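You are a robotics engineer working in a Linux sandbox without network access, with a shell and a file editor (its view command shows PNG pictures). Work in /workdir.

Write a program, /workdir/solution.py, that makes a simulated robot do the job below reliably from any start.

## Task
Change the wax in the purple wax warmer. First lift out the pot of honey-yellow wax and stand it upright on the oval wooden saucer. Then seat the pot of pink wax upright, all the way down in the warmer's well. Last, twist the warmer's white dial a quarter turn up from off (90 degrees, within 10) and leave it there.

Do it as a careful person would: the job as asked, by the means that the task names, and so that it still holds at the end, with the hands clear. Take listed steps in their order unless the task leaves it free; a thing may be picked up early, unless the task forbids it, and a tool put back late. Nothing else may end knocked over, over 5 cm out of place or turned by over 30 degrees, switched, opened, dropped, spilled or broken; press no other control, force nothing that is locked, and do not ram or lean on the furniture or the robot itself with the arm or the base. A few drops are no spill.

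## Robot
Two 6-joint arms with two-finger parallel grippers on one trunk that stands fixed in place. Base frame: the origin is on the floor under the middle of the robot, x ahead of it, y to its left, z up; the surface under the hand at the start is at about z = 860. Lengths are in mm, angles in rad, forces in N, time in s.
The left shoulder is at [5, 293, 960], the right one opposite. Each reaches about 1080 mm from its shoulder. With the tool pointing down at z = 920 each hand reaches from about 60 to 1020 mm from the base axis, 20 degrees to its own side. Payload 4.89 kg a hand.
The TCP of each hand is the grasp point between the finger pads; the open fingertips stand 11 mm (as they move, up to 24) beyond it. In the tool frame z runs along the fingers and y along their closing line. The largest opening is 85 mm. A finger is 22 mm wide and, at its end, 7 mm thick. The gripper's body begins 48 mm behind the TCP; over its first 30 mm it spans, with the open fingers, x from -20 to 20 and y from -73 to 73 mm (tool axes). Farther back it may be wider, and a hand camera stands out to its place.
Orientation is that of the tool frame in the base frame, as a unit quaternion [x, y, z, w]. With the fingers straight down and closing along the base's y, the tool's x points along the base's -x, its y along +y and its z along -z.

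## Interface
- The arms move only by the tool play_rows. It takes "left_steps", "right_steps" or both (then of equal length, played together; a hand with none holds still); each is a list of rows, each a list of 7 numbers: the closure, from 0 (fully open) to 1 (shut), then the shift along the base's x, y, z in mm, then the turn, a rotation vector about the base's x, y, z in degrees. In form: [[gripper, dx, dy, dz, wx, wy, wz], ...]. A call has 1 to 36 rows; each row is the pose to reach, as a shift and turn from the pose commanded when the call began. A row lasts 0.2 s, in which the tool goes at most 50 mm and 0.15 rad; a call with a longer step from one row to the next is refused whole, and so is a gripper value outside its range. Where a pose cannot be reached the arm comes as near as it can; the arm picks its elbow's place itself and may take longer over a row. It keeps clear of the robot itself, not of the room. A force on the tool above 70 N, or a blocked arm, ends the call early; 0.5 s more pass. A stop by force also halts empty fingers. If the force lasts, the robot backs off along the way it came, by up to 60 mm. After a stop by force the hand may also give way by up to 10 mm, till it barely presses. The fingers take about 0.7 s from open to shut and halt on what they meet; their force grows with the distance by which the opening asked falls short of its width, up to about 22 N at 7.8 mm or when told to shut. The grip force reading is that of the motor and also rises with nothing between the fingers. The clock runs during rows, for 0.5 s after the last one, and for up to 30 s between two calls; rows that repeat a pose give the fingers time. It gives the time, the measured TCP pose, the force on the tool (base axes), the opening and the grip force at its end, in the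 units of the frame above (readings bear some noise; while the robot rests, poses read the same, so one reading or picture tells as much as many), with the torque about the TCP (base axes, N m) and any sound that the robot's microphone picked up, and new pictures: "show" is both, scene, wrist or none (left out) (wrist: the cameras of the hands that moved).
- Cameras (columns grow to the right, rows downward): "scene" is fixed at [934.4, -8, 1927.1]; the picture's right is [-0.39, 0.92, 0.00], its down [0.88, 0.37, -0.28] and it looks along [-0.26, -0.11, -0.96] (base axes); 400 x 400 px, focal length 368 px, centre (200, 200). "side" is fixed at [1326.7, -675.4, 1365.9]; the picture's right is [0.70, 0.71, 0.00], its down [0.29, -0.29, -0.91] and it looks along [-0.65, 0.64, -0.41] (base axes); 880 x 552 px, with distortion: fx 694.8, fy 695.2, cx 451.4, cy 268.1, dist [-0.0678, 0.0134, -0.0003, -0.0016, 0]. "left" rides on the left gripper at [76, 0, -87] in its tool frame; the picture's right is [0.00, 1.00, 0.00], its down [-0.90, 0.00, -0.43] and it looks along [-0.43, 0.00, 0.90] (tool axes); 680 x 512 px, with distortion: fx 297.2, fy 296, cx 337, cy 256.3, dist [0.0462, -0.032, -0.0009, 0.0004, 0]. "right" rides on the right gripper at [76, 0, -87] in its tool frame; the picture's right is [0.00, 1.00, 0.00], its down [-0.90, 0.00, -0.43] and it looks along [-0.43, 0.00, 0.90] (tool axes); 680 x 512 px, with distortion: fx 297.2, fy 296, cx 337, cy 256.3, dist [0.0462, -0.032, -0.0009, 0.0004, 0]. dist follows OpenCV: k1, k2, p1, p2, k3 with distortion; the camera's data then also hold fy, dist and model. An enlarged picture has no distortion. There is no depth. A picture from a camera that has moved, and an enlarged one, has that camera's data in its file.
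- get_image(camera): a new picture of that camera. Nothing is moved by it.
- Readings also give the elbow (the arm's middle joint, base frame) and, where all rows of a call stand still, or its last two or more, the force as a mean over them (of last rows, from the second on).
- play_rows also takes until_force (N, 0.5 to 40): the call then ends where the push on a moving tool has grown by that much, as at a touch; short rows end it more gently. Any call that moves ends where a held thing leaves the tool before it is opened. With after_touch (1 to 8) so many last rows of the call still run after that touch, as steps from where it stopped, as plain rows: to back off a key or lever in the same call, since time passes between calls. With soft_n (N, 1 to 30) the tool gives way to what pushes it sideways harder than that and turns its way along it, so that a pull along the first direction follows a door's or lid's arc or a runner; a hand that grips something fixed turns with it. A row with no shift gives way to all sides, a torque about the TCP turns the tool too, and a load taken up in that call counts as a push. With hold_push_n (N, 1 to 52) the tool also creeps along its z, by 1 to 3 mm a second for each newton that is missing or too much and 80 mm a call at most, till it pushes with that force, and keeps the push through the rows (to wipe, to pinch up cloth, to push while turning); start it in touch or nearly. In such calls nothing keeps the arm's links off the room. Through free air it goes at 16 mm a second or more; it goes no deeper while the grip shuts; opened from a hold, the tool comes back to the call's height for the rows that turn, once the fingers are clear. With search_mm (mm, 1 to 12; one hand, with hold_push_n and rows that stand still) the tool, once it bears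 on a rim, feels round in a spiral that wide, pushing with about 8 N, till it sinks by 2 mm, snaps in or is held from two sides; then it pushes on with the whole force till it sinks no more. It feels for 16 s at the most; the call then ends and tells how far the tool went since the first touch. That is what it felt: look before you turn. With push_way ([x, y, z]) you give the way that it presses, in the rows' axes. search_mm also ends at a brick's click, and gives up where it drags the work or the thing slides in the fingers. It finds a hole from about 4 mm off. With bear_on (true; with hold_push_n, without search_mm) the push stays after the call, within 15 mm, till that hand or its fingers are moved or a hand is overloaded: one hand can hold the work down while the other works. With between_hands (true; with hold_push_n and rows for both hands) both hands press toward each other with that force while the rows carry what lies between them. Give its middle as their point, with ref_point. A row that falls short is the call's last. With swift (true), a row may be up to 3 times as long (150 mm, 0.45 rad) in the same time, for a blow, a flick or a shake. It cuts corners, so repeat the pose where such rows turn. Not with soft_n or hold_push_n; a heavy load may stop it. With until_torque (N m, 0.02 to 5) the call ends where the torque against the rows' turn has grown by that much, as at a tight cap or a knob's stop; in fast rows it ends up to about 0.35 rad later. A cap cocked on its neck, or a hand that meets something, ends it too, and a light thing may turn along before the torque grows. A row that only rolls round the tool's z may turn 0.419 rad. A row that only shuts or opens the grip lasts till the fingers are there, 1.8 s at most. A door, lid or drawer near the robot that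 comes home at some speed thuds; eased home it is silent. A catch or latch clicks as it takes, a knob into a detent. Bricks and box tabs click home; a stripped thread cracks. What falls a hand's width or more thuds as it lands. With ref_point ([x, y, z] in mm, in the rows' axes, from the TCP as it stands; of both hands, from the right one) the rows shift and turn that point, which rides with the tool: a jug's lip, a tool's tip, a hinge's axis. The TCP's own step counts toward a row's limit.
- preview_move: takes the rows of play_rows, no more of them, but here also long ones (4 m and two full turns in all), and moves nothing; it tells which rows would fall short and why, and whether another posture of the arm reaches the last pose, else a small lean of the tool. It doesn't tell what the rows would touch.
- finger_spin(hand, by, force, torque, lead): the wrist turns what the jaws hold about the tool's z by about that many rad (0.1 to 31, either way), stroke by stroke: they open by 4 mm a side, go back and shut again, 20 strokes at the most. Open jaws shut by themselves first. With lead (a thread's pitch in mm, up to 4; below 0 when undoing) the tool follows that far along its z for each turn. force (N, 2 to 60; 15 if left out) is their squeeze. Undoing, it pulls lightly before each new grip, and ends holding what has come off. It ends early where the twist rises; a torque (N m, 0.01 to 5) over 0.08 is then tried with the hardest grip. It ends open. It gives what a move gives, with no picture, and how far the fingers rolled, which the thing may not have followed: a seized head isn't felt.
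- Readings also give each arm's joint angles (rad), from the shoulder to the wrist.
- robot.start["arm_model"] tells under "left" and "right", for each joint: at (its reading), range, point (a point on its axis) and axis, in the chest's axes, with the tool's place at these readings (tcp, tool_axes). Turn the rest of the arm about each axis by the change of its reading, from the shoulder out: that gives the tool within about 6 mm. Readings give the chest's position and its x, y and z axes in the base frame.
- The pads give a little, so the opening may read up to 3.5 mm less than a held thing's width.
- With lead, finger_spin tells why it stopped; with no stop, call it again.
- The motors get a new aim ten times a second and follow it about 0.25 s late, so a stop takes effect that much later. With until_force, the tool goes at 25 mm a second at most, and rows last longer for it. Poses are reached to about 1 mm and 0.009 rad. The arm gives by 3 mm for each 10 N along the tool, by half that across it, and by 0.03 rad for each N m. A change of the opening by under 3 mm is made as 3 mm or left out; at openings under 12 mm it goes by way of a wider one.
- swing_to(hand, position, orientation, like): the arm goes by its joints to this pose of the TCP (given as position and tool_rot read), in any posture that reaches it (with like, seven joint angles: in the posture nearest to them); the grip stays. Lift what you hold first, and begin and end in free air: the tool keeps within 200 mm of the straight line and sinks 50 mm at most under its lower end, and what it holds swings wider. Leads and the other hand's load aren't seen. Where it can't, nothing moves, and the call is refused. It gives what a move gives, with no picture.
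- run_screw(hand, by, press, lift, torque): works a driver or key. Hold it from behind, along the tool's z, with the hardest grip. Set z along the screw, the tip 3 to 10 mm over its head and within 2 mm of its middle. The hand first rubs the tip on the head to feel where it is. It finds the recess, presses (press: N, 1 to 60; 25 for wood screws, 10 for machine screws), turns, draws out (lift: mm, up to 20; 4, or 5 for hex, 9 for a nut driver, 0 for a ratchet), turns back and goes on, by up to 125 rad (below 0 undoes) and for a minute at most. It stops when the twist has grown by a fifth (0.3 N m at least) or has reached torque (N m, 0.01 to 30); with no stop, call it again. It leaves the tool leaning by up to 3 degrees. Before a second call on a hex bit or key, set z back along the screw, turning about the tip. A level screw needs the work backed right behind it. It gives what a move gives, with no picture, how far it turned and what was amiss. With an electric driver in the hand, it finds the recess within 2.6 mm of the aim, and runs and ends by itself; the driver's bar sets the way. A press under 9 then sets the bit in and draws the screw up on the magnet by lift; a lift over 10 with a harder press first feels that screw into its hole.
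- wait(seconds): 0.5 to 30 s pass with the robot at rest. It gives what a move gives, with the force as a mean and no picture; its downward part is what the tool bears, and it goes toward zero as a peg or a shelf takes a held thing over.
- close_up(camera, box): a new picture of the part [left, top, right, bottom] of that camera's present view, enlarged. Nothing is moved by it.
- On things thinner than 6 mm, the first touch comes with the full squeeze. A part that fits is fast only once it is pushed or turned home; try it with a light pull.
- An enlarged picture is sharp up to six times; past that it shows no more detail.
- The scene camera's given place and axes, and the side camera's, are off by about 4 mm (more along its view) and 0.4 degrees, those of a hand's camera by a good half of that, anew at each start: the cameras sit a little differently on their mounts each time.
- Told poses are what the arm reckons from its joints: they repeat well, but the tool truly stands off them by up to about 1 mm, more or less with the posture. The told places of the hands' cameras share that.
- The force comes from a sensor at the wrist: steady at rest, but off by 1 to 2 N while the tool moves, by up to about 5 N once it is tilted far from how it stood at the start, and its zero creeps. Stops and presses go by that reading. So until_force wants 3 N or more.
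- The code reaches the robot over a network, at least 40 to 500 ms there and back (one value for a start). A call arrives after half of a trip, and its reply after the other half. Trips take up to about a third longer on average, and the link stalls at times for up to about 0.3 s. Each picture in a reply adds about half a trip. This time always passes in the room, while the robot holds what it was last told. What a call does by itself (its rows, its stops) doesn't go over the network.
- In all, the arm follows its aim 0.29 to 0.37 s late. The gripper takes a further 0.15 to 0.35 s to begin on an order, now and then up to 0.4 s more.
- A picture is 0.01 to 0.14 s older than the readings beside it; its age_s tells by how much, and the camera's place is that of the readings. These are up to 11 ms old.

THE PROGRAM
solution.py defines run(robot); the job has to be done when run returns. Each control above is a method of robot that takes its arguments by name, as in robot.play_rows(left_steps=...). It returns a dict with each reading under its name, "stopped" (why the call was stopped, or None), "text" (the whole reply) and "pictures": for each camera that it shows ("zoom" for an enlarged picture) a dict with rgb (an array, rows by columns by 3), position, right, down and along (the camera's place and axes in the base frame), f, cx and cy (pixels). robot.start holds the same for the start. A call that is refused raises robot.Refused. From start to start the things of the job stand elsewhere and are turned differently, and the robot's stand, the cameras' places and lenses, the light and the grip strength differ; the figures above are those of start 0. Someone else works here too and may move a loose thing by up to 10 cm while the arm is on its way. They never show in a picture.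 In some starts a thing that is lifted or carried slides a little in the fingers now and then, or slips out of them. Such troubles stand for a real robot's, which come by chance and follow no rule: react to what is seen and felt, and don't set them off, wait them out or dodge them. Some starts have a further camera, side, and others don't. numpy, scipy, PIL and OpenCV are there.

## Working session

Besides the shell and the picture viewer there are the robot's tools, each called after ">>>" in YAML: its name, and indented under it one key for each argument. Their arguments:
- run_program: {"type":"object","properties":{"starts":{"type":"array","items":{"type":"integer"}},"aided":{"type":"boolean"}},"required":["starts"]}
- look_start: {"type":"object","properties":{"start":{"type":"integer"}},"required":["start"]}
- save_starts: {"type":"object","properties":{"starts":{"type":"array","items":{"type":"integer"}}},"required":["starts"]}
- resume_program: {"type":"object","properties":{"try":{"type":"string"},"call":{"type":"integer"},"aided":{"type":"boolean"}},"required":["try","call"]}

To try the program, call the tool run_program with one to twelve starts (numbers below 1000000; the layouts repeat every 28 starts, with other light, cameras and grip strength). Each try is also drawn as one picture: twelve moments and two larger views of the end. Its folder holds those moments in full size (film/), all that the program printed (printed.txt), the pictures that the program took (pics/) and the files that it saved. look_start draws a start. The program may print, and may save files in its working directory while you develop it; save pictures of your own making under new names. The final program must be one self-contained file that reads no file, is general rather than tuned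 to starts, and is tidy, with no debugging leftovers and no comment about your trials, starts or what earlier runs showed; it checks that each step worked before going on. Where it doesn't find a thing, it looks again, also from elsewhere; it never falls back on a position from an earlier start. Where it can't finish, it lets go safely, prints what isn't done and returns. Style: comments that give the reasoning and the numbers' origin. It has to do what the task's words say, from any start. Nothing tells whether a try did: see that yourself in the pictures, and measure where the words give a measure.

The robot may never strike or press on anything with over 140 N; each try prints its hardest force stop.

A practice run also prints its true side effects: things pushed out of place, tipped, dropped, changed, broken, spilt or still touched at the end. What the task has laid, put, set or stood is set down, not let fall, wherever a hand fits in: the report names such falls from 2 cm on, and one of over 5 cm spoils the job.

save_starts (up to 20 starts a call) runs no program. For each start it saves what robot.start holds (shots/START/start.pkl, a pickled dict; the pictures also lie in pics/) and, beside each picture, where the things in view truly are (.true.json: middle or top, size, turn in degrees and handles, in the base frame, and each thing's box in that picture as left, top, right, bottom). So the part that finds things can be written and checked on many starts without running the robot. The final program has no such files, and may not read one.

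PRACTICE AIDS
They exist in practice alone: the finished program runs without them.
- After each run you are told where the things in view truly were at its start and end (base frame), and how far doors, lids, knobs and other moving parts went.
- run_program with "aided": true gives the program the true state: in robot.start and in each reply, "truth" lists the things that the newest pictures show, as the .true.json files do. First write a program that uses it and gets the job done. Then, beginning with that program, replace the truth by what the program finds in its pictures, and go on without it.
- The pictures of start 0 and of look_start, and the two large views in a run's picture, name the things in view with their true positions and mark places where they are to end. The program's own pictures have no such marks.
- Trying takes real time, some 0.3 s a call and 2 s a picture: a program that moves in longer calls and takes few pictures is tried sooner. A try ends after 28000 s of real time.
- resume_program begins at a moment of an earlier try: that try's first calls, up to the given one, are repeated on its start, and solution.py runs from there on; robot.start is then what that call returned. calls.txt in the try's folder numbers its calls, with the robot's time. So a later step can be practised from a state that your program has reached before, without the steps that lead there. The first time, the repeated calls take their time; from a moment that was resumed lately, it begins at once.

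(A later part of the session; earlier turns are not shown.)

```bash
cd /workdir; cat src/6_watch.py src/7_job.py 2>/dev/null || ls src
```

```text
# ----------------------------------------------------------------------------------------------- keeping track

class Watch:
    """Keeps track of where the things are."""

    def __init__(self, robot):
        self.robot, self.things = robot, {}
        self.cameras = [camera for camera in ('scene', 'side') if camera in robot.start['pictures']]
        self.first_views = {camera: View(robot.start['pictures'][camera]) for camera in self.cameras}
        self.shifts = {camera: np.zeros(3) for camera in self.cameras}
        self.dropped = set()    # pots that left the hand unplanned, and so may lean or lie

    def floor(self, T):
        """The height at which a pot stands at the place of T: in the well, on the warmer's rim, saucer or counter."""
        for base, reach, height in (('warmer', 35, SEATS['warmer']), ('warmer', 100, WARMER_RIM),
                                    ('saucer', 35, SEATS['saucer'])):
            if base in self.things and apart(T, self.things[base]) < reach:
                return COUNTER + height
        return COUNTER

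    def askew(self, T):
        """Whether a pot at the pose T leans, lies or is caught above its floor."""
        return tilt(T) > LEANING or abs(T[2, 3] - self.floor(T)) > 6

    def unmoved(self, name, T):
        """Whether a sighting from afar, which may be off by 10 mm, agrees with what is known of a thing."""
        return name in self.things and apart(T, self.things[name]) < 15 and abs(tilt(T) - tilt(self.things[name])) < 0.3

    def note(self, name, T):
        """Notes a thing's pose. What stands upright is put exactly upright on its floor."""
        if name != 'warmer' and name in self.things and T[:3, 0] @ self.things[name][:3, 0] < 0:
            T = T @ np.diag([-1, -1, 1, 1])     # it looks the same turned half round
        if name not in self.dropped or not self.askew(T):
            T = standing(*T[:2, 3], self.floor(T) if name in POTS else COUNTER, bearing(T[:3, 0]))
        self.things[name] = T

    def covers(self, view, name):
        """The outlines of what may hide a thing: the fingers, and pots that are on it or nearer to the camera."""
        parts = []
        for other in POTS:
            if other != name and other in self.things and name in self.things:
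                pot = self.things[other]
                mine, theirs = (np.linalg.norm(T[:2, 3] - view.eye[:2]) for T in (self.things[name], pot))
                if theirs < mine + POT_RADIUS or name in self.dropped:
                    sunk = 'warmer' in self.things and apart(pot, self.things['warmer']) < 35
                    parts += pot_parts(pot, COUNTER + WARMER_TOP * sunk)
        return silhouettes(view, parts)

    def spot(self, view, name, earlier=None):
        """The best sighting of a thing: where it was, or else wherever its colour shows.

        A dropped pot may hide its colour; a fixed camera then goes by what has changed since its earlier view.
        """
        covers, sighting = self.covers(view, name), best_of([])
        if name in self.things:
            sighting = track(view, shape_of(name, view, self.things[name]), self.things[name], covers)
        if sighting.score < CLEAR:
            levels = (0, SEATS['warmer'], WARMER_RIM) if name in POTS else (0,)
            guesses = [T for level in levels for T in spots(view, coloured(view, name), COUNTER + level, *PATCHES[name])]
            if name in POTS:
                guesses = [raised_to(T, self.floor(T)) for T in guesses if abs(self.floor(T) - T[2, 3]) < 15]
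            sighting = best_of([sighting, search(view, name, guesses, covers)])
        if sighting.score < CLEAR and name in self.dropped:
            likely = changed(view, earlier) if earlier else coloured(view, name)
            sighting = best_of([sighting, fallen_pot(view, name, likely, self.things['warmer'], covers)])
        return sighting

    def see(self, view, name):
        """Places a thing by a picture from the hand. Returns whether it was seen."""
        T, score = self.spot(view, name)
        if name in self.dropped:
            loose = search(view, name, [T, self.things[name]], self.covers(view, name), FREE)
            if loose.score > score - 0.03 and (self.askew(loose.pose) or score < SURE):
                T, score = loose
        if score < score_needed(name):
            return False
        if name == 'warmer' and name in self.things:    # its front, which alone tells its heading, may be hidden
            T = shifted(self.things[name], (T - self.things[name])[:3, 3])
        if np.linalg.norm(T[:3, 3] - view.eye) < 400 or not self.unmoved(name, T):
            self.note(name, T)
        return True

    def glance(self, camera, names):
        """Looks for things with a fixed camera, and returns those that were seen.

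        Such a camera is too coarse to better a known place, so it only tells of things that are new or have been moved.
        """
        view, seen = View(self.robot.get_image(camera=camera)['pictures'][camera], self.shifts[camera]), []
        for name in names:
            T, score = self.spot(view, name, self.first_views[camera])
            if score >= FOUND and self.unmoved(name, T) or score >= 0.8 * FOUND and self.zoom_in(camera, view, name, T):
                seen.append(name)
        return seen

    def zoom_in(self, camera, view, name, guess):
        """Places a thing by an enlarged picture of the 260 mm around guess. Returns whether it was seen there."""
        middle = place(guess, 50 * UP)
        half = int(130 * view.focal[0] / view.depth(middle))
        u, v = np.clip(view.pixels(middle), half, view.size - half).astype(int).tolist()
        reply = self.robot.close_up(camera=camera, box=[u - half, v - half, u + half, v + half])
        zoom = View(reply['pictures']['zoom'], self.shifts[camera])
        T, score = search(zoom, name, [guess], self.covers(zoom, name), FREE if tilt(guess) > LEANING else FROM_AFAR)
        if score >= score_needed(name):
            self.note(name, raised_to(T, guess[2, 3]))
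        return score >= score_needed(name)

    def see_held(self, view, name, tool):
        """Places a pot that hangs in the hand. Returns whether it was seen.

        It may have slid toward the fingertips, and if it leaned it may have swung about its bar and about the pads.
        """
        pot, bar = self.things[name], place(self.things[name], BAR)
        guesses = [shifted(pot, slide * tool[:3, 2]) for slide in (0, 6, 12, 18)]
        if tilt(pot) > LEANING:
            swings = (turned(turned(pot, a * pot[:3, 0], bar), b * tool[:3, 1], bar)
                      for a, b in itertools.product(rad(range(-90, 91, 12)), repeat=2))
            guesses += [T for T in swings if tilt(T) < tilt(pot)]
        T, score = best_of(fit(view, WHOLE_POT, guess, silhouettes(view), 6, FREE) for guess in guesses)
        if score >= FOUND:
            self.things[name] = T if tilt(T) > LEANING else righted(T, POT_RIM * UP)
        return score >= FOUND
# ----------------------------------------------------------------------------------------------------- the job

ATTEMPTS = 8
QUARTER_TURN = rad(90)


class Job:
    def __init__(self, robot):
        self.watch = Watch(robot)
        self.things = self.watch.things
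        self.hands = [Hand(robot, side) for side in ('left', 'right')]
        self.hand = self.room = None
        self.anchored = False
        self.held = self.load = None    # the pot in the hand, and its pose in the tool frame
        self.trail = []                 # that pot's poses since it was lifted

    # Finding the things

    def survey(self):
        """Finds all the things, and gives the job to the arm that is nearer to the warmer."""
        names = ['warmer', 'saucer', *POTS]
        seen = self.watch.glance('scene', names)
        for name in names:
            if name not in seen:
                self.find(name)
        self.hand, idle = sorted(self.hands, key=lambda hand: np.linalg.norm(
            hand.arm.shoulder - self.things['warmer'][:3, 3]))
        self.room = Room(self.things, self.hand.arm, idle.arm, idle.T)

    def find(self, name):
        """Looks for a thing with one camera after the other, and then again with the hands drawn back and swung aside."""
        def glanced():
            return any(self.watch.glance(camera, [name]) for camera in self.watch.cameras)

        hands = [self.hand] if self.hand else self.hands
        if any(self.watch.see(hand.view(), name) for hand in hands) or glanced():
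            return
        if self.hand:
            self.travel(self.hand.home, BAIL_OPENING)
        for hand, swing in itertools.product(hands, rad([0, -35, 35])):
            hand.move([turned(shifted(hand.home, (-70, 0, 0)), swing * UP, hand.home[:3, 3])])
            found = glanced() or self.watch.see(hand.view(), name)
            hand.move([hand.home])
            if found:
                return
        raise Trouble(f'the {TITLES[name]} is nowhere to be seen')

    def anchor(self, view):
        """Places the room by the first close sight of the warmer, which also shows how the scene camera is off."""
        coarse = self.things['warmer']
        T, score = self.watch.spot(view, 'warmer')
        if score < FOUND:
            raise Setback('the warmer was not seen from close by')
        self.watch.note('warmer', T)
        self.room.frame, self.anchored = self.things['warmer'], True
        shift = (self.things['warmer'] - coarse)[:3, 3] * (1, 1, 0)
        if np.linalg.norm(shift) < 25:
            self.watch.shifts['scene'] = shift
            for name in ('saucer', 'pink'):
                self.things[name] = shifted(self.things[name], shift)

    # Moves that all steps share

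    def travel(self, target, opening):
        way = plan_travel(self.room, self.hand.T, target, max(opening, self.hand.width))
        self.hand.opening = opening
        self.hand.move(way[1:])

    def release(self):
        """Opens the fingers, if they are shut, and draws them back as far as there is room."""
        hand = self.hand
        if hand.opening == 0:
            hand.grip(max(BAIL_OPENING, hand.width + 11))
        self.held = None
        way = approach(hand.T)[::-1]
        margins = self.room.without(*POTS).margin(way, hand.opening, 'dial')
        free = np.logical_and.accumulate(margins >= min(margins[0], LEAST))
        hand.follow(way[:free.sum()], SLOW)

    def let_go(self):
        """Sets a held pot down at the last place on its way where it can stand, and draws the hand back."""
        if self.held and self.holding():
            here = int(np.argmin([gap(T, self.things[self.held])[0] for T in self.trail]))
            way = []
            for T in self.trail[here::-1]:
                way.append(T @ np.linalg.inv(self.load))
                if self.can_stand(T):
                    break
            self.hand.follow(way, SLOW)
            self.lower()
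        if self.held:
            pot = self.hand.T @ self.load
            self.things[self.held] = raised_to(righted(pot, BAR), self.watch.floor(pot))
            self.watch.dropped.add(self.held)
        self.release()

    def persist(self, step, *arguments):
        """Tries a step until it has worked."""
        for attempt in range(ATTEMPTS):
            try:
                return step(*arguments, again=attempt > 0)
            except Setback as setback:
                print(f'Trying again: {setback}.')
                self.let_go()
        raise Trouble(f'it went wrong {ATTEMPTS} times')

    # Moving a pot

    def transfer(self, name, base, again):
        if again:
            self.find(name)
            self.find(base)
        self.take(name, self.reach_for(name, base))
        if tilt(self.things[name]) > LEANING:
            self.let_swing(base)
        self.carry(base)
        self.seat(base)
        self.things[name] = raised_to(self.things[name], self.seat_point(base)[2])
        self.release()
        self.check_seated(name, base)
        self.watch.dropped.discard(name)

    def seat_point(self, base):
        return np.array([*self.things[base][:2, 3], COUNTER + SEATS[base]])

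    def reach_for(self, name, base):
        """Brings the hand before the pot's bail, and returns a style of grasp that suits where things are by then."""
        for _ in range(ATTEMPTS):
            if tilt(self.things[name]) > UPTURNED - 0.4:
                self.tip_over(name)
                continue
            planned = dict(self.things)
            style = plan_grasp(self.room, name, self.seat_point(base))
            self.travel(viewpoint(bail_grasp(self.things[name], style)), BAIL_OPENING)
            view = self.hand.view()
            if not self.watch.see(view, name):
                self.find(name)
                continue
            if not self.anchored:
                self.anchor(view)
            self.watch.glance('scene', [other for other in ('saucer', *POTS) if other != name])
            changes = [gap(planned[other], T) for other, T in self.things.items()]
            if all(distance < 20 and angle < rad(10) for distance, angle in changes):
                return style
        raise Setback(f'the {TITLES[name]} was not seen to stay in one place')

    def tip_over(self, name):
        """Lays a pot that has landed upside down on its side, where its bail can be got at."""
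        start, end = plan_nudge(self.room, name)
        self.travel(backed(start, 80), BAIL_OPENING)
        self.hand.grip(0)
        if self.hand.feel(start) < 4:
            self.hand.feel(end)
        self.hand.move([start, backed(start, 80)], SLOW)
        self.travel(self.hand.home, BAIL_OPENING)
        self.find(name)

    def take(self, name, style):
        """Takes a last look from 60 mm, and grips the bar."""
        hand, expected = self.hand, self.things[name]
        hand.move([backed(bail_grasp(expected, style), 60)], STEADY)
        if not self.watch.see(hand.view(), name):
            raise Setback(f'the {TITLES[name]} was not seen before the fingers')
        distance, angle = gap(expected, self.things[name])
        if distance > 10 or angle > rad(8):
            raise Setback(f'the {TITLES[name]} is no longer where it was')
        grasp = bail_grasp(self.things[name], style)
        hand.move([backed(grasp, 45)], SLOW)
        if hand.feel(grasp) > 4:
            raise Setback('the fingers met something on their way to the bail')
        hand.grip(0)
        if not self.holding():
            raise Setback('the fingers did not close on the bar')
        # The pads centre the bar between them.
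        self.held, self.load = name, np.linalg.inv(hand.T) @ self.things[name]
        self.load[1, 3] -= place(self.load, BAR)[1]
        self.trail = [self.things[name]]

    def holding(self):
        return 3 < self.hand.width < 9      # the bar reads 5 to 6 mm

    def carry_through(self, poses, step=STEADY):
        self.trail += list(poses)
        try:
            self.hand.move(poses @ np.linalg.inv(self.load), step)
        finally:
            self.things[self.held] = self.hand.T @ self.load
            if not self.holding():
                raise Setback(f'the {TITLES[self.held]} slipped out of the fingers')

    def see_load(self):
        """Sees how the pot hangs in the hand by now, and returns the view."""
        view = self.hand.view()
        if not self.watch.see_held(view, self.held, self.hand.T):
            raise Setback(f'the {TITLES[self.held]} was not seen in the hand')
        self.load = np.linalg.inv(self.hand.T) @ self.things[self.held]
        return view

    def let_swing(self, base):
        """Lifts a pot that leans or lies, and sees how far it has swung upright."""
        pot = self.things[self.held]
        self.trail = []     # there is no way back into the pose that it had
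        self.carry_through([shifted(pot, self.route(base).lift)], SLOW)
        self.see_load()
        self.trail = [self.things[self.held]]

    def route(self, base):
        return Carry(self.room.without(self.held), self.things[self.held], self.seat_point(base))

    def can_stand(self, T):
        """Whether the held pot could be set down on the counter under the pose T, with room for the hand."""
        room, down = self.room.without(self.held), raised_to(T, COUNTER)
        return (room.carry_height(down[None, :3, 3])[0] == CARRY_LOW and not room.near_edge(down[:3, 3])
                and apart(T, self.things['saucer']) > 120 and tilt(T) < LEANING
                and room.margin(approach(down @ np.linalg.inv(self.load)), BAIL_OPENING).min() > LEAST)

    def carry(self, base):
        """Carries the held pot until it is seen to hover over the base."""
        for _ in range(3):
            way = self.route(base).plan(self.load)[1]
            if way is None:
                raise Setback(f'there is no room to carry the {TITLES[self.held]} as it is held')
            if base == 'warmer':
                # Over the warmer a fall would be a long one, so the hold is checked at the last low place.
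                low = [k for k, T in enumerate(way) if T[2, 3] < COUNTER + CARRY_LOW + 1 and self.can_stand(T)]
                last = max(low, default=-1) + 1
                if last:
                    before = grip_depth(np.eye(4), self.load)
                    self.carry_through(way[:last])
                    self.see_load()
                    if grip_depth(np.eye(4), self.load) < before - 7:
                        raise Setback(f'the {TITLES[self.held]} has slid toward the fingertips')
                    way = way[last:]
            self.carry_through(way)
            if not (self.watch.see(self.see_load(), base) or self.watch.glance('scene', [base])):
                raise Setback(f'the {TITLES[base]} was not seen under the pot')
            if apart(self.things[self.held], self.things[base]) < 25:
                return
        raise Setback(f'the {TITLES[base]} was not seen to stay in one place')

    def lower(self):
        """Lowers the held pot until it bears on something. Returns how far that is above its floor."""
        pot = self.hand.T @ self.load
        floor = self.watch.floor(pot)
        self.hand.feel(shifted(self.hand.T, (floor - 8 - pot[2, 3]) * UP))
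        self.things[self.held] = self.hand.T @ self.load
        return self.things[self.held][2, 3] - floor

    def seat(self, base):
        """Centres the hovering pot over the base, and lowers it on to it."""
        for _ in range(3):
            pot = self.things[self.held]
            hover = standing(*self.seat_point(base)[:2], pot[2, 3], bearing(pot[:3, 0]))
            # 20 mm of the way down are kept for feeling, in case the pot slides just now.
            top = WARMER_TOP if base == 'warmer' else SEATS[base]
            self.carry_through(np.array([hover, raised_to(hover, min(hover[2, 3], COUNTER + top + 20))]), SLOW)
            short = self.lower()
            if not self.holding():
                raise Setback(f'the {TITLES[self.held]} slipped out of the fingers')
            if short < 25:      # a slide in the fingers accounts for that much; on the warmer's rim it would be 65
                return
            self.carry_through(hover[None], SLOW)
            self.watch.see(self.see_load(), base)
        raise Setback(f'the {TITLES[self.held]} does not go down')

    def check_seated(self, name, base):
        """Checks that the pot stands upright in the middle of its base, and at the base's own height."""
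        view = self.hand.view()
        if not self.watch.see(view, name):
            raise Setback(f'the {TITLES[name]} was not seen on the {TITLES[base]}')
        pot = fit(view, POT_TOP, self.things[name], silhouettes(view), 4, FREE).pose
        off = self.things[name][:3, 3] - self.seat_point(base)
        if tilt(pot) > LEANING or abs(place(pot, BAR)[2] - BAR[2] - self.seat_point(base)[2]) > 5 or np.hypot(*off[:2]) > 12:
            raise Setback(f'the {TITLES[name]} does not stand properly on the {TITLES[base]}')

    # The dial

    def read_dial(self):
        """Places the warmer anew by its front, and returns the angle of the dial's mark."""
        view = self.hand.view()
        warmer, score = track(view, WARMER_FRONT, self.things['warmer'], self.watch.covers(view, 'warmer'))
        angle = dial_reading(view, warmer) if score >= FOUND else None
        if angle is None:
            raise Setback("the dial's mark was not seen")
        self.watch.note('warmer', warmer)
        return angle

    def turn_dial(self, again):
        """Turns the dial stroke by stroke until its mark is seen to stand at a quarter turn."""
        hand, angle = self.hand, 0.0
        if again:
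            self.find('warmer')
        for _ in range(ATTEMPTS):
            lean, roll, stroke = plan_stroke(self.room, QUARTER_TURN - angle)
            self.travel(backed(dial_grasp(self.things['warmer'], lean, roll), 45), DIAL_OPENING)
            planned, angle = angle, self.read_dial()
            if abs(angle - planned) < rad(4):
                if hand.feel(dial_grasp(self.things['warmer'], lean, roll)) > 5:
                    raise Setback('the fingers met something on their way to the dial')
                hand.grip(0)
                if not 21 < hand.width < 30:        # the dial reads 24 to 26 mm
                    raise Setback('the fingers did not close on the dial')
                axis, point = self.things['warmer'][:3, 1], place(self.things['warmer'], DIAL_HEIGHT * UP)
                hand.move([turned(hand.T, share * stroke * axis, point) for share in np.linspace(0.1, 1, 10)], 20)
                hand.grip(DIAL_OPENING)
                hand.move([backed(hand.T, 45)], SLOW)
                angle = self.read_dial()
            if abs(angle - QUARTER_TURN) < rad(3.5):    # the mark is read to about a degree
                return
        raise Trouble(f'the dial stays at {np.degrees(angle):.0f} degrees')


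def run(robot):
    job = Job(robot)
    steps = [('stand the pot of honey wax on the saucer', job.transfer, 'honey', 'saucer'),
             ('seat the pot of pink wax in the warmer', job.transfer, 'pink', 'warmer'),
             ('turn the dial a quarter turn up', job.turn_dial)]
    try:
        job.survey()
        while steps:
            task, step, *arguments = steps[0]
            job.persist(step, *arguments)
            print(f'Done: {task}.')
            steps.pop(0)
        job.travel(job.hand.home, DIAL_OPENING)
    except (Setback, Trouble, robot.Refused) as trouble:
        print(f'Giving up: {trouble}.')
        if job.hand:
            job.let_go()
    for task, *_ in steps:
        print(f'Not done: {task}.')
```

```bash
cd /workdir; cat src/1_basics.py src/2_vision.py
```

```text
"""Change the wax: honey pot out of the warmer and on to the saucer, pink pot into the well, dial a quarter turn up.

The things are found by their colour, and placed by fitting their known outlines to the edges in a picture: first
from the scene camera, then from the hand's camera just before each grasp and each set-down. One arm does all the
work. It takes the pots by their bails with slanting fingers, as the warmer stands under a shelf and near the end
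of its reach, and it carries them low, so that a pot that slips has not far to fall.

Lengths are in mm and angles in rad. Poses are 4 x 4 matrices in the base frame. A thing's frame has its origin
under the thing's middle and z up; a pot's x runs along its bail, the warmer's y from its dial to the wall.
"""
import copy
import itertools
from collections import namedtuple

import cv2
import numpy as np
from scipy.spatial.transform import Rotation

rad = np.radians
UP = np.array([0.0, 0.0, 1.0])

# From the description of the robot.
COUNTER = 860.0
WIDE_OPEN = 85.0
FINGERTIP, FINGER_WIDTH, FINGER_THICKNESS = 24.0, 22.0, 7.0

# Sizes of the things, measured in the hand camera's pictures.
POT_RADIUS, POT_RIM, POT_HEIGHT = 49.0, 76.0, 109.0
BAR = np.array([0.0, 0.0, 106.0])               # the middle of the bail's straight top
WARMER_RADIUS, WARMER_RIM, WARMER_TOP = 73.5, 99.5, 105.0      # a pot that misses the well rests at the rim's height
PANEL_FACE, DIAL_FACE, DIAL_HEIGHT = -84.0, -103.5, 38.0
SEATS = {'warmer': 34.0, 'saucer': 9.0}         # how high above the counter a pot stands in or on them
LEANING = rad(4)                                # a smaller tilt can't be told from upright in a picture
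LYING, UPTURNED = rad(88), rad(146)             # a pot's tilt on its side, and upside down on its rim and bar
POTS = ('honey', 'pink')
TITLES = {'honey': 'pot of honey wax', 'pink': 'pot of pink wax', 'warmer': 'warmer', 'saucer': 'saucer'}


class Setback(Exception):
    """A step went wrong in a way that a new attempt may mend."""


class Trouble(Exception):
    """The job can't be taken further."""


# ---------------------------------------------------------------------------------------------------- geometry

def unit(v):
    return v / (np.linalg.norm(v, axis=-1, keepdims=True) + 1e-12)


def heading(angle):
    return np.array([np.cos(angle), np.sin(angle), 0.0])


def bearing(v):
    return np.arctan2(v[1], v[0])


def pose(position, y, z):
    """A pose from its place and its y and z axes."""
    T = np.eye(4)
    T[:3] = np.column_stack([np.cross(y, z), y, z, position])
    return T


def standing(x, y, z, yaw):
    """The pose of an upright thing."""
    return pose([x, y, z], heading(yaw + np.pi / 2), UP)


def place(T, points):
    """Points of the frame T, in the base frame."""
    return np.asarray(points, float) @ T[:3, :3].T + T[:3, 3]


def shifted(T, shift):
    T = T.copy()
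    T[:3, 3] += shift
    return T


def backed(T, distance):
    """A tool pose drawn back along its fingers."""
    return shifted(T, -distance * T[:3, 2])


def raised_to(T, height):
    return shifted(T, (height - T[2, 3]) * UP)


def turned(T, rotation_vector, point):
    """The pose T turned about a line through point."""
    M = np.eye(4)
    M[:3, :3] = Rotation.from_rotvec(rotation_vector).as_matrix()
    M[:3, 3] = point - M[:3, :3] @ point
    return M @ T


def tilt(T):
    return np.arccos(np.clip(T[2, 2], -1, 1))


def righted(T, point):
    """The pose T set upright by the shortest turn about a point of its own."""
    return turned(T, tilt(T) * unit(np.cross(T[:3, 2], UP)), place(T, point))


def gap(A, B):
    """Distance and angle between two poses."""
    cosine = (np.trace(B[:3, :3] @ A[:3, :3].T) - 1) / 2
    return np.linalg.norm(B[:3, 3] - A[:3, 3]), np.arccos(np.clip(cosine, -1, 1))


def apart(A, B):
    """The level distance between two poses."""
    return np.linalg.norm(B[:2, 3] - A[:2, 3])


def between(A, B, shares):
    """Poses at the given shares of the straight way from A to B."""
    turn = Rotation.from_matrix(B[:3, :3] @ A[:3, :3].T).as_rotvec()
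    T = np.tile(np.eye(4), (len(shares), 1, 1))
    T[:, :3, :3] = Rotation.from_rotvec(np.outer(shares, turn)).as_matrix() @ A[:3, :3]
    T[:, :3, 3] = A[:3, 3] + np.outer(shares, B[:3, 3] - A[:3, 3])
    return T


def along(*poses):
    """Poses on the way through the given ones, close enough together to check the way for room."""
    way = [poses[0][None]]
    for A, B in zip(poses, poses[1:]):
        distance, angle = gap(A, B)
        count = int(np.ceil(max(distance / 30, angle / 0.15, 1)))
        way.append(between(A, B, np.arange(1, count + 1) / count))
    return np.concatenate(way)


def ring(radius, z, count=32):
    angles = np.arange(count) * 2 * np.pi / count
    return np.column_stack([radius * np.cos(angles), radius * np.sin(angles), np.full(count, float(z))])


def block(x0, x1, y0, y1, z0, z1):
    return np.array(list(itertools.product((x0, x1), (y0, y1), (z0, z1))), float)


# ------------------------------------------------------------------------------------------------------ seeing

def sample(image, uv):
    return cv2.remap(image, uv.astype(np.float32), None, cv2.INTER_LINEAR, borderMode=cv2.BORDER_REPLICATE)


class View:
    """A picture without distortion or colour cast, its camera, and the shades in which the things stand out.

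    camera_shift corrects the camera's told place; in_front holds convex parts that are right before the lens.
    """

    def __init__(self, picture, camera_shift=0.0, in_front=()):
        self.in_front = list(in_front)
        self.eye = np.array(picture['position'], float) + camera_shift
        self.axes = np.array([picture[axis] for axis in ('right', 'down', 'along')], float)
        self.focal = np.array([picture['f'], picture.get('fy', picture['f'])], float)
        self.centre = np.array([picture['cx'], picture['cy']]) - 0.5        # OpenCV counts from a pixel's middle
        rgb = np.ascontiguousarray(picture['rgb'], np.uint8)
        self.size = np.array(rgb.shape[1::-1])
        if picture.get('dist') is not None:
            lens = np.vstack([np.column_stack([np.diag(self.focal), self.centre]), [0, 0, 1]])
            maps = cv2.initUndistortRectifyMap(lens, np.array(picture['dist'], float), None, lens,
                                               rgb.shape[1::-1], cv2.CV_32FC1)
            rgb = cv2.remap(rgb, *maps, cv2.INTER_LINEAR, borderMode=cv2.BORDER_REPLICATE)
        rgb = cv2.GaussianBlur(rgb.astype(np.float32), (0, 0), 0.6)
        # Counter, wall and floor are grey, so the nearly grey pixels show the colour cast.
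        some = rgb[::6, ::6].reshape(-1, 3) + 1
        grey = some[(some.min(1) > 0.7 * some.max(1)) & (some.min(1) > 50)]
        if len(grey) > 100:
            rgb *= np.median(grey.mean(1, keepdims=True) / grey, axis=0)
        self.hsv = cv2.cvtColor(rgb, cv2.COLOR_RGB2HSV)
        # Each shade is high on its part and lower around it, by about 1 at a clear edge. Logarithms and ratios make
        # that hold in any light; the 25 keeps the grain of dark pixels down.
        r, g, b = cv2.split(rgb)
        low, high = np.minimum(np.minimum(r, g), b) + 25, np.maximum(np.maximum(r, g), b) + 25
        self.shades = {
            'white': 2 * np.log(low), 'metal': 5 * np.log(low), 'wax': -2 * np.log(low), 'black': -2 * np.log(high),
            'purple': 5 * (b - g) / high, 'lining': 5 * (np.minimum(g, r) - b) / high, 'wood': 5 * (r - b) / high,
            'red': 5 * (r - np.maximum(g, b)) / high,
        }

    def depth(self, P):
        return (P - self.eye) @ self.axes[2]

    def pixels(self, P):
        Q = (P - self.eye) @ self.axes.T
        return self.centre + self.focal * Q[..., :2] / np.maximum(Q[..., 2:], 1)

    def shows(self, P):
        uv = self.pixels(P)
        return np.all((uv >= 2) & (uv < self.size - 3), axis=-1) & (self.depth(P) > 30)

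    def sample(self, image, P):
        return sample(image, self.pixels(P))


def wire(a, b):
    """A straight piece of the bail, which lies in the pot's xz plane."""
    a, b, y = np.array(a, float), np.array(b, float), np.array([0.0, 1.0, 0.0])
    section = ring(2.6, 0, 8)[:, :2] @ np.array([unit(np.cross(b - a, y)), y])
    return np.vstack([a + section, b + section])


def dial_ring(radius, y):
    return ring(radius, y, 16)[:, [0, 2, 1]] + DIAL_HEIGHT * UP


# A shape is a set of convex parts: their corner points, their shade, and the parts that hide or join their outline.
# The measures are those at which the outlines lie best on close pictures of the things.
Part = namedtuple('Part', 'points shade neighbours', defaults=((),))
BAIL = {
    'bar': Part(wire(BAR - (35, 0, 0), BAR + (35, 0, 0)), 'black'),
    'leg': Part(wire((-47, 0, POT_RIM), (-41, 0, 101)), 'black'),
    'other leg': Part(wire((47, 0, POT_RIM), (41, 0, 101)), 'black'),
}
POT_TOP = {**BAIL, 'mouth': Part(ring(47, POT_RIM), 'wax', tuple(BAIL))}
WHOLE_POT = {**POT_TOP, 'collar': Part(ring(52, POT_RIM - 2), None),
             'body': Part(np.vstack([ring(47, 2), ring(48.6, POT_RIM - 4)]), 'metal', ('collar',))}
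POT_FROM_BEHIND = {**{name: part._replace(neighbours=('body',)) for name, part in BAIL.items()},
                   'body': Part(np.vstack([ring(47, 2), ring(48.6, POT_RIM)]), 'metal', ('leg', 'other leg'))}
POT_FROM_BELOW = {**POT_FROM_BEHIND, 'foot': Part(ring(47, 1), 'metal')}
WARMER_FRONT = {
    'body': Part(np.vstack([ring(WARMER_RADIUS, 4), ring(69.5, WARMER_RIM), ring(61.5, WARMER_TOP)]), 'purple',
                 ('panel', 'dial')),
    'panel': Part(block(-42, 42, -82.7, -55, 11.5, 88.5), 'purple', ('body', 'dial')),
    'dial': Part(np.vstack([dial_ring(13.7, PANEL_FACE - 0.5), dial_ring(12, DIAL_FACE + 0.5)]), 'white'),
}
BASES = {
    'warmer': {**WARMER_FRONT, 'well': Part(ring(52, 99), 'lining')},
    'saucer': {'top': Part(ring(1, 10, 64) * (67, 47, 1), 'wood')},
}
OPEN_FINGERS = {
    **{('finger', s): Part(block(11, 11, s * 44.1, s * 49.4, -27, -4), 'white') for s in (-1, 1)},
    **{('pad', s): Part(np.vstack([block(11, 11, s * 42.5, s * 44.1, -26, 7),
                                   block(-10.2, -10.2, s * 42.5, s * 44.1, -26, 10.5)]), 'black') for s in (-1, 1)},
}

# How far a fit may move a thing from its guess: mm along, and rad about, the base's x, y and z. A fixed camera's
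# told place is off most along its view, which makes things seem higher or lower.
STANDING = np.array([20, 20, 1, 0.004, 0.004, 0.5])
FROM_AFAR = np.array([20, 20, 8, 0.004, 0.004, 0.5])
FREE = np.array([20, 20, 20, 0.15, 0.15, 0.2])

# The share of its outline that a thing has on edges of the picture. Look-alikes get about half at the most, and
# the thing itself, wrongly turned, about three quarters.
FOUND, SURE, CLEAR = 0.5, 0.7, 0.85
Sighting = namedtuple('Sighting', 'pose score')


def score_needed(name):
    return FOUND if name == 'warmer' else SURE      # much of the warmer's outline is in shadow


def shape_of(name, view, T):
    """What shows of a thing at the pose T."""
    facing = unit(view.eye - place(T, POT_RIM * UP)) @ T[:3, 2]
    if name in BASES or facing > 0.3 or tilt(T) < LEANING:
        return BASES.get(name, POT_TOP)
    return POT_FROM_BEHIND if facing > -0.5 else POT_FROM_BELOW


def best_of(sightings):
    return max(sightings, key=lambda sighting: sighting.score, default=Sighting(None, 0.0))


def hull(view, P):
    """Those of a convex part's points that make its outline in the picture, in their order."""
    return P[cv2.convexHull(view.pixels(P).astype(np.float32), returnPoints=False)[:, 0]]


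def within(uv, corners, grown):
    """Which pixels lie in the convex polygon, grown by so many pixels."""
    outward = unit((np.roll(corners, -1, axis=0) - corners)[:, ::-1] * (1, -1))
    return np.all(uv @ outward.T - np.sum(corners * outward, 1) < grown, axis=1)


def outline(view, shape, T, covers):
    """For each visible part: its shade, points 3.5 mm apart on its outline, and their outward way in the picture."""
    hulls = {name: hull(view, place(T, part.points)) for name, part in shape.items()}
    edges = []
    for name, part in shape.items():
        corners = hulls[name]
        sides = np.roll(corners, -1, axis=0) - corners
        ends = np.r_[0, np.cumsum(np.linalg.norm(sides, axis=1))]
        marks = np.arange(1.75, ends[-1], 3.5)
        k = np.searchsorted(ends, marks) - 1
        P = corners[k] + unit(sides[k]) * (marks - ends[k])[:, None]
        uv, seen = view.pixels(P), view.shows(P)
        outward = unit((view.pixels(P + unit(sides[k])) - uv)[:, ::-1] * (1, -1))
        for other in part.neighbours:
            seen &= ~within(uv, view.pixels(hulls[other]), 1.5)
        for cover in covers:
            seen &= ~within(uv, cover, 3)
        if part.shade and seen.any():
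            edges.append((part.shade, P[seen], outward[seen]))
    return edges


def nearest_edges(view, shade, P, outward, reach):
    """How far outside each point the picture's best edge within reach lies (pixels), and its strength (0 to 1)."""
    step = max(0.5, reach / 12)
    count = np.ceil(reach / step) + 2
    offsets = np.arange(-count, count + 1) * step
    profile = sample(view.shades[shade], view.pixels(P)[:, None] + outward[:, None] * offsets[:, None])
    drop = profile[:, :-4] + profile[:, 1:-3] - profile[:, 3:-1] - profile[:, 4:]
    if shade == 'metal':        # it can be lighter or darker than what is behind it
        drop = np.abs(drop)
    offsets = offsets[2:-2]
    appeal = np.sqrt(np.maximum(drop, 0)) * (1 - 0.5 * (offsets / offsets[-1]) ** 2)
    best = np.argmax(appeal[:, 1:-1], axis=1) + 1
    before, peak, after = (drop[np.arange(len(P)), best + k] for k in (-1, 0, 1))
    vertex = np.clip((after - before) / np.maximum(4 * peak - 2 * before - 2 * after, 1e-6), -1, 1)
    return offsets[best] + step * vertex, np.clip(peak, 0, 1)


def fit(view, shape, guess, covers, leeway, doubt):
    """The pose within about leeway mm of guess at which the shape's outline lies on the picture's edges."""
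    T, moved = guess, np.zeros(6)
    middle = np.vstack([part.points for part in shape.values()]).mean(0)
    distance = view.depth(place(T, middle))
    if distance < 50:
        return Sighting(T, 0.0)
    scale = view.focal[0] / distance
    # Gauss-Newton steps, with the edges looked for ever nearer and stray ones weighed down.
    for reach in np.maximum(scale * np.array([leeway, leeway, leeway / 2, leeway / 4, 1.5, 1.5, 1.5]), 2.5):
        edges = outline(view, shape, T, covers)
        if sum(len(P) for _, P, _ in edges) < 25:
            return Sighting(T, 0.0)
        P, outward = (np.vstack([edge[k] for edge in edges]) for k in (1, 2))
        offset, strength = np.hstack([nearest_edges(view, *edge, reach) for edge in edges])
        flat = (view.pixels(P) - view.centre) / view.focal
        pull = np.column_stack([outward, -np.sum(outward * flat, 1)]) @ view.axes
        pull *= view.focal[0] / view.depth(P)[:, None]
        pivot = place(T, middle)
        slopes, step = np.hstack([pull, np.cross(P - pivot, pull)]), np.zeros(6)
        for softness in (reach, reach / 2, reach / 4):
            weighted = slopes.T * 0.2 * strength ** 2 / (1 + ((offset - slopes @ step) / softness) ** 2) ** 2
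            step = np.linalg.solve(weighted @ slopes + np.diag(doubt ** -2.0), weighted @ offset - moved / doubt ** 2)
        T = shifted(turned(T, step[3:], pivot), step[:3])
        moved += step
    # A point is on an edge within a pixel, or within what the shapes and the camera's told place may be off.
    on_edge = np.abs(offset - slopes @ step) < max(1.0, (0.8 + distance / 2500) * scale)
    return Sighting(T, np.mean(on_edge * np.minimum(2 * strength, 1)))


def track(view, shape, guess, covers, doubt=STANDING):
    """The best fit from guess and from places around it, for a thing that is known to within some 25 mm."""
    best = fit(view, shape, guess, covers, 6, doubt)
    for radius in (10, 22):
        if best.score < CLEAR:
            best = best_of([best, *(fit(view, shape, shifted(guess, shift), covers, 9, doubt)
                                    for shift in ring(radius, 0, 6))])
    return best


# Each thing's hue with its spread (degrees) and its least and most saturation; and the height and area of the patch
# that has this colour from above.
COLOURS = {'honey': (33, 9, 0.55, 1.0), 'pink': (346, 12, 0.24, 0.65), 'warmer': (265, 18, 0.2, 1.0),
           'saucer': (39, 10, 0.16, 0.55)}
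PATCHES = {'honey': (POT_RIM, 6900), 'pink': (POT_RIM, 6900), 'warmer': (80, 20000), 'saucer': (SEATS['saucer'], 9900)}


def coloured(view, name):
    """Marks the pixels that have a thing's colour."""
    hue, spread, palest, richest = COLOURS[name]
    h, s, v = cv2.split(view.hsv)
    return np.float32((np.abs((h - hue + 180) % 360 - 180) < spread) & (s > palest) & (s < richest) & (v > 20))


def spots(view, marked, floor, height, area):
    """Poses on the level floor, the likeliest first, under marked patches that lie at height and have about area."""
    # A plan, in cells of 4 mm, of all that the arms can reach.
    cell, corner = 4.0, np.array([100.0, -1200.0, floor + height])
    grid = corner + cell * np.stack(np.meshgrid(np.arange(330), np.arange(600), 0), axis=-1)[:, :, 0]
    plan = np.uint8((view.sample(marked, grid) > 0.5) & view.shows(grid))
    plan = cv2.morphologyEx(plan, cv2.MORPH_OPEN, np.ones((2, 2), np.uint8), anchor=(0, 0))
    plan = cv2.morphologyEx(plan, cv2.MORPH_CLOSE, np.ones((5, 5), np.uint8))       # bridges the bail
    found = []
    for contour in cv2.findContours(plan, cv2.RETR_EXTERNAL, cv2.CHAIN_APPROX_SIMPLE)[0]:
        m = cv2.moments(cv2.convexHull(contour))
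        share = m['m00'] * cell ** 2 / area
        if 0.2 < share < 3:
            x, y = corner[:2] + cell * np.array([m['m10'], m['m01']]) / m['m00']
            found.append((abs(np.log(share)), standing(x, y, floor, 0)))
    return [T for _, T in sorted(found, key=lambda spot: spot[0])[:3]]


def search(view, name, guesses, covers, doubt=STANDING):
    """The best fit at the given places, whatever the heading. Pots and saucer look the same turned half round."""
    turns, leeway = (range(0, 360, 20), 16) if name == 'warmer' else (range(0, 180, 20), 10)
    return best_of(fit(view, shape_of(name, view, T), turned(T, rad(angle) * T[:3, 2], T[:3, 3]), covers, leeway, doubt)
                   for T in guesses for angle in turns)


def changed(view, earlier):
    """Marks the pixels of a fixed camera that have become lighter or darker than the picture as a whole."""
    difference = cv2.GaussianBlur(view.shades['white'] - earlier.shades['white'], (0, 0), 1)
    return np.minimum(cv2.blur(np.abs(difference - np.median(difference)), (5, 5)) / 0.25, 1)


# Where the bar of a pot that fell at the warmer can be: the middle (in the warmer's frame) and radius of an area,
# and the pot's tilts in degrees there, each with the height that the bar then has.
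RESTS = [((0, 0, 200), 110, [(0, 205), (15, 200), (30, 185), (45, 168)]),   # on the rim, or dipping into the well
         ((-60, -220, 50), 300, [(88, 51)])]                                # on its side on the free counter


def bail_matches(view, likely, middle, radius, leans):
    """The hundred poses of a pot at which its bail best covers thin dark lines, and its mouth the likely pixels."""
    scale = view.focal[0] / max(view.depth(middle), 100)
    thin = cv2.morphologyEx(view.shades['black'], cv2.MORPH_TOPHAT, np.ones((2 * int(6 * scale) + 3,) * 2, np.uint8))
    thin = np.sqrt(cv2.GaussianBlur(np.minimum(thin, 1.5), (0, 0), 2 * scale))
    bail = np.array([share * part.points[:8].mean(0) + (1 - share) * part.points[8:].mean(0)
                     for part in BAIL.values() for share in (0.1, 0.5, 0.9)])
    inside = np.vstack([ring(30, POT_RIM - 8, 4), ring(20, POT_RIM - 20, 3)])
    steps = np.arange(-radius, radius + 1, 5.0)
    grid = np.array([[(middle[0] + x, middle[1] + y, 0)] for x in steps for y in steps if np.hypot(x, y) <= radius])
    matches = []
    for (lean, height), direction, yaw in itertools.product(leans, rad(range(0, 360, 20)), rad(range(0, 180, 20))):
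        if lean or not direction:
            bar = (COUNTER + height) * UP
            T = turned(standing(*(bar - BAR), direction + yaw), rad(lean) * heading(direction), bar)
            match = (view.sample(thin, grid + place(T, bail)).mean(1)
                     * view.sample(likely, grid + place(T, inside)).mean(1) ** 2)
            matches.append((match.max(), shifted(T, grid[match.argmax(), 0])))
    return [T for _, T in sorted(matches, key=lambda match: -match[0])[:100]]


def fallen_pot(view, name, likely, warmer, covers):
    """The best sighting of a pot that doesn't stand on a floor. likely marks the pixels that may belong to it."""
    for cover in covers:
        cv2.fillConvexPoly(likely, np.int32(cover), 0)
    guesses = [T for middle, *rest in RESTS for T in bail_matches(view, likely, place(warmer, middle), *rest)]
    # Upside down, a pot hides its bail. Its body's middle is then 59 mm up, and near the middle of a patch that may
    # take in its shadow too.
    places = [T[:2, 3] + shift[:2] for T in spots(view, likely, COUNTER, 59, 12000) if apart(T, warmer) > 120
              for shift in (np.zeros(3), *ring(22, 0, 6))]
    for (x, y), direction in itertools.product(places, rad(range(0, 360, 30))):
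        T = standing(x, y, COUNTER + 59 - POT_RIM / 2, direction)
        guesses.append(turned(T, UPTURNED * T[:3, 0], place(T, POT_RIM / 2 * UP)))
    return best_of(fit(view, shape_of(name, view, T), T, covers, 10, FREE)
                   for T in guesses if view.shows(place(T, WHOLE_POT['body'].points)).mean() > 0.9)


def hand_parts(T, opening):
    """The palm and the fingers as convex parts, for what they hide from the hand's camera."""
    half = opening / 2
    tip = FINGERTIP + 1 - 13 * (opening / WIDE_OPEN) ** 3       # the fingers swing back as they open
    parts = [block(-38, 38, -42, 42, -80, -66)]
    for s in (-1, 1):
        parts += [block(-12, 12, s * half, s * (half + 9), tip - 40, tip),
                  block(-8, 8, s * half, s * (half + 16), tip - 40, tip - 8),
                  np.vstack([block(-15, 15, s * half, s * (half + 28), tip - 60, tip - 46),
                             block(-20, 20, s * 10, s * 62, -75, -66)])]
    return [place(T, part) for part in parts]


def pot_parts(T, lowest):
    """What a pot hides, as convex parts; below the height lowest it is itself hidden."""
    body = place(T, np.vstack([ring(POT_RADIUS, 0), ring(POT_RADIUS + 1, POT_RIM)]))
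    body[:, 2] = np.maximum(body[:, 2], lowest)
    return [body, *(place(T, part.points) for part in BAIL.values())]


def silhouettes(view, parts=()):
    """The outlines in the picture of the given parts and of what is right before the lens."""
    return [view.pixels(hull(view, part)) for part in [*view.in_front, *parts] if view.depth(part).max() > 30]


def mount_error(view, tool):
    """How far the hand's camera sits from its told place (tool axes), going by where it sees the open fingers."""
    doubt = np.array([5, 5, 5, 1e-4, 1e-4, 1e-4])
    T, score = best_of(fit(view, OPEN_FINGERS, shifted(tool, tool[:3, :3] @ shift), [], 2, doubt)
                       for shift in itertools.product((-3, 0, 3), repeat=3))
    return (tool - T)[:3, 3] @ tool[:3, :3] if score > SURE else np.zeros(3)


def dial_reading(view, warmer):
    """The angle of the dial's red mark, from the warmer's left (off) through straight up; None if it isn't seen."""
    left, up = np.meshgrid(*[np.arange(-13, 13.1, 0.25)] * 2)
    face = place(warmer, np.stack([-left, np.full_like(left, DIAL_FACE), DIAL_HEIGHT + up], axis=-1))
    red = view.sample(view.shades['red'], face) * (np.hypot(left, up) < 13)
    # The mark is a bar of 9 by 2 mm. Its direction doesn't depend on just where the dial's middle is.
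    weight = np.maximum(red - red.max() / 2, 0).ravel()
    if red.max() < 0.3 or not view.shows(face).all():
        return None
    points = np.array([left.ravel(), up.ravel()])
    middle = np.average(points, axis=1, weights=weight)
    (short, long), axes = np.linalg.eigh(np.cov(points, aweights=weight))
    if long < 4 * short or abs(middle @ axes[:, 0]) > 3:
        return None
    return bearing(axes[:, 1] * np.sign(middle @ axes[:, 1]))
```

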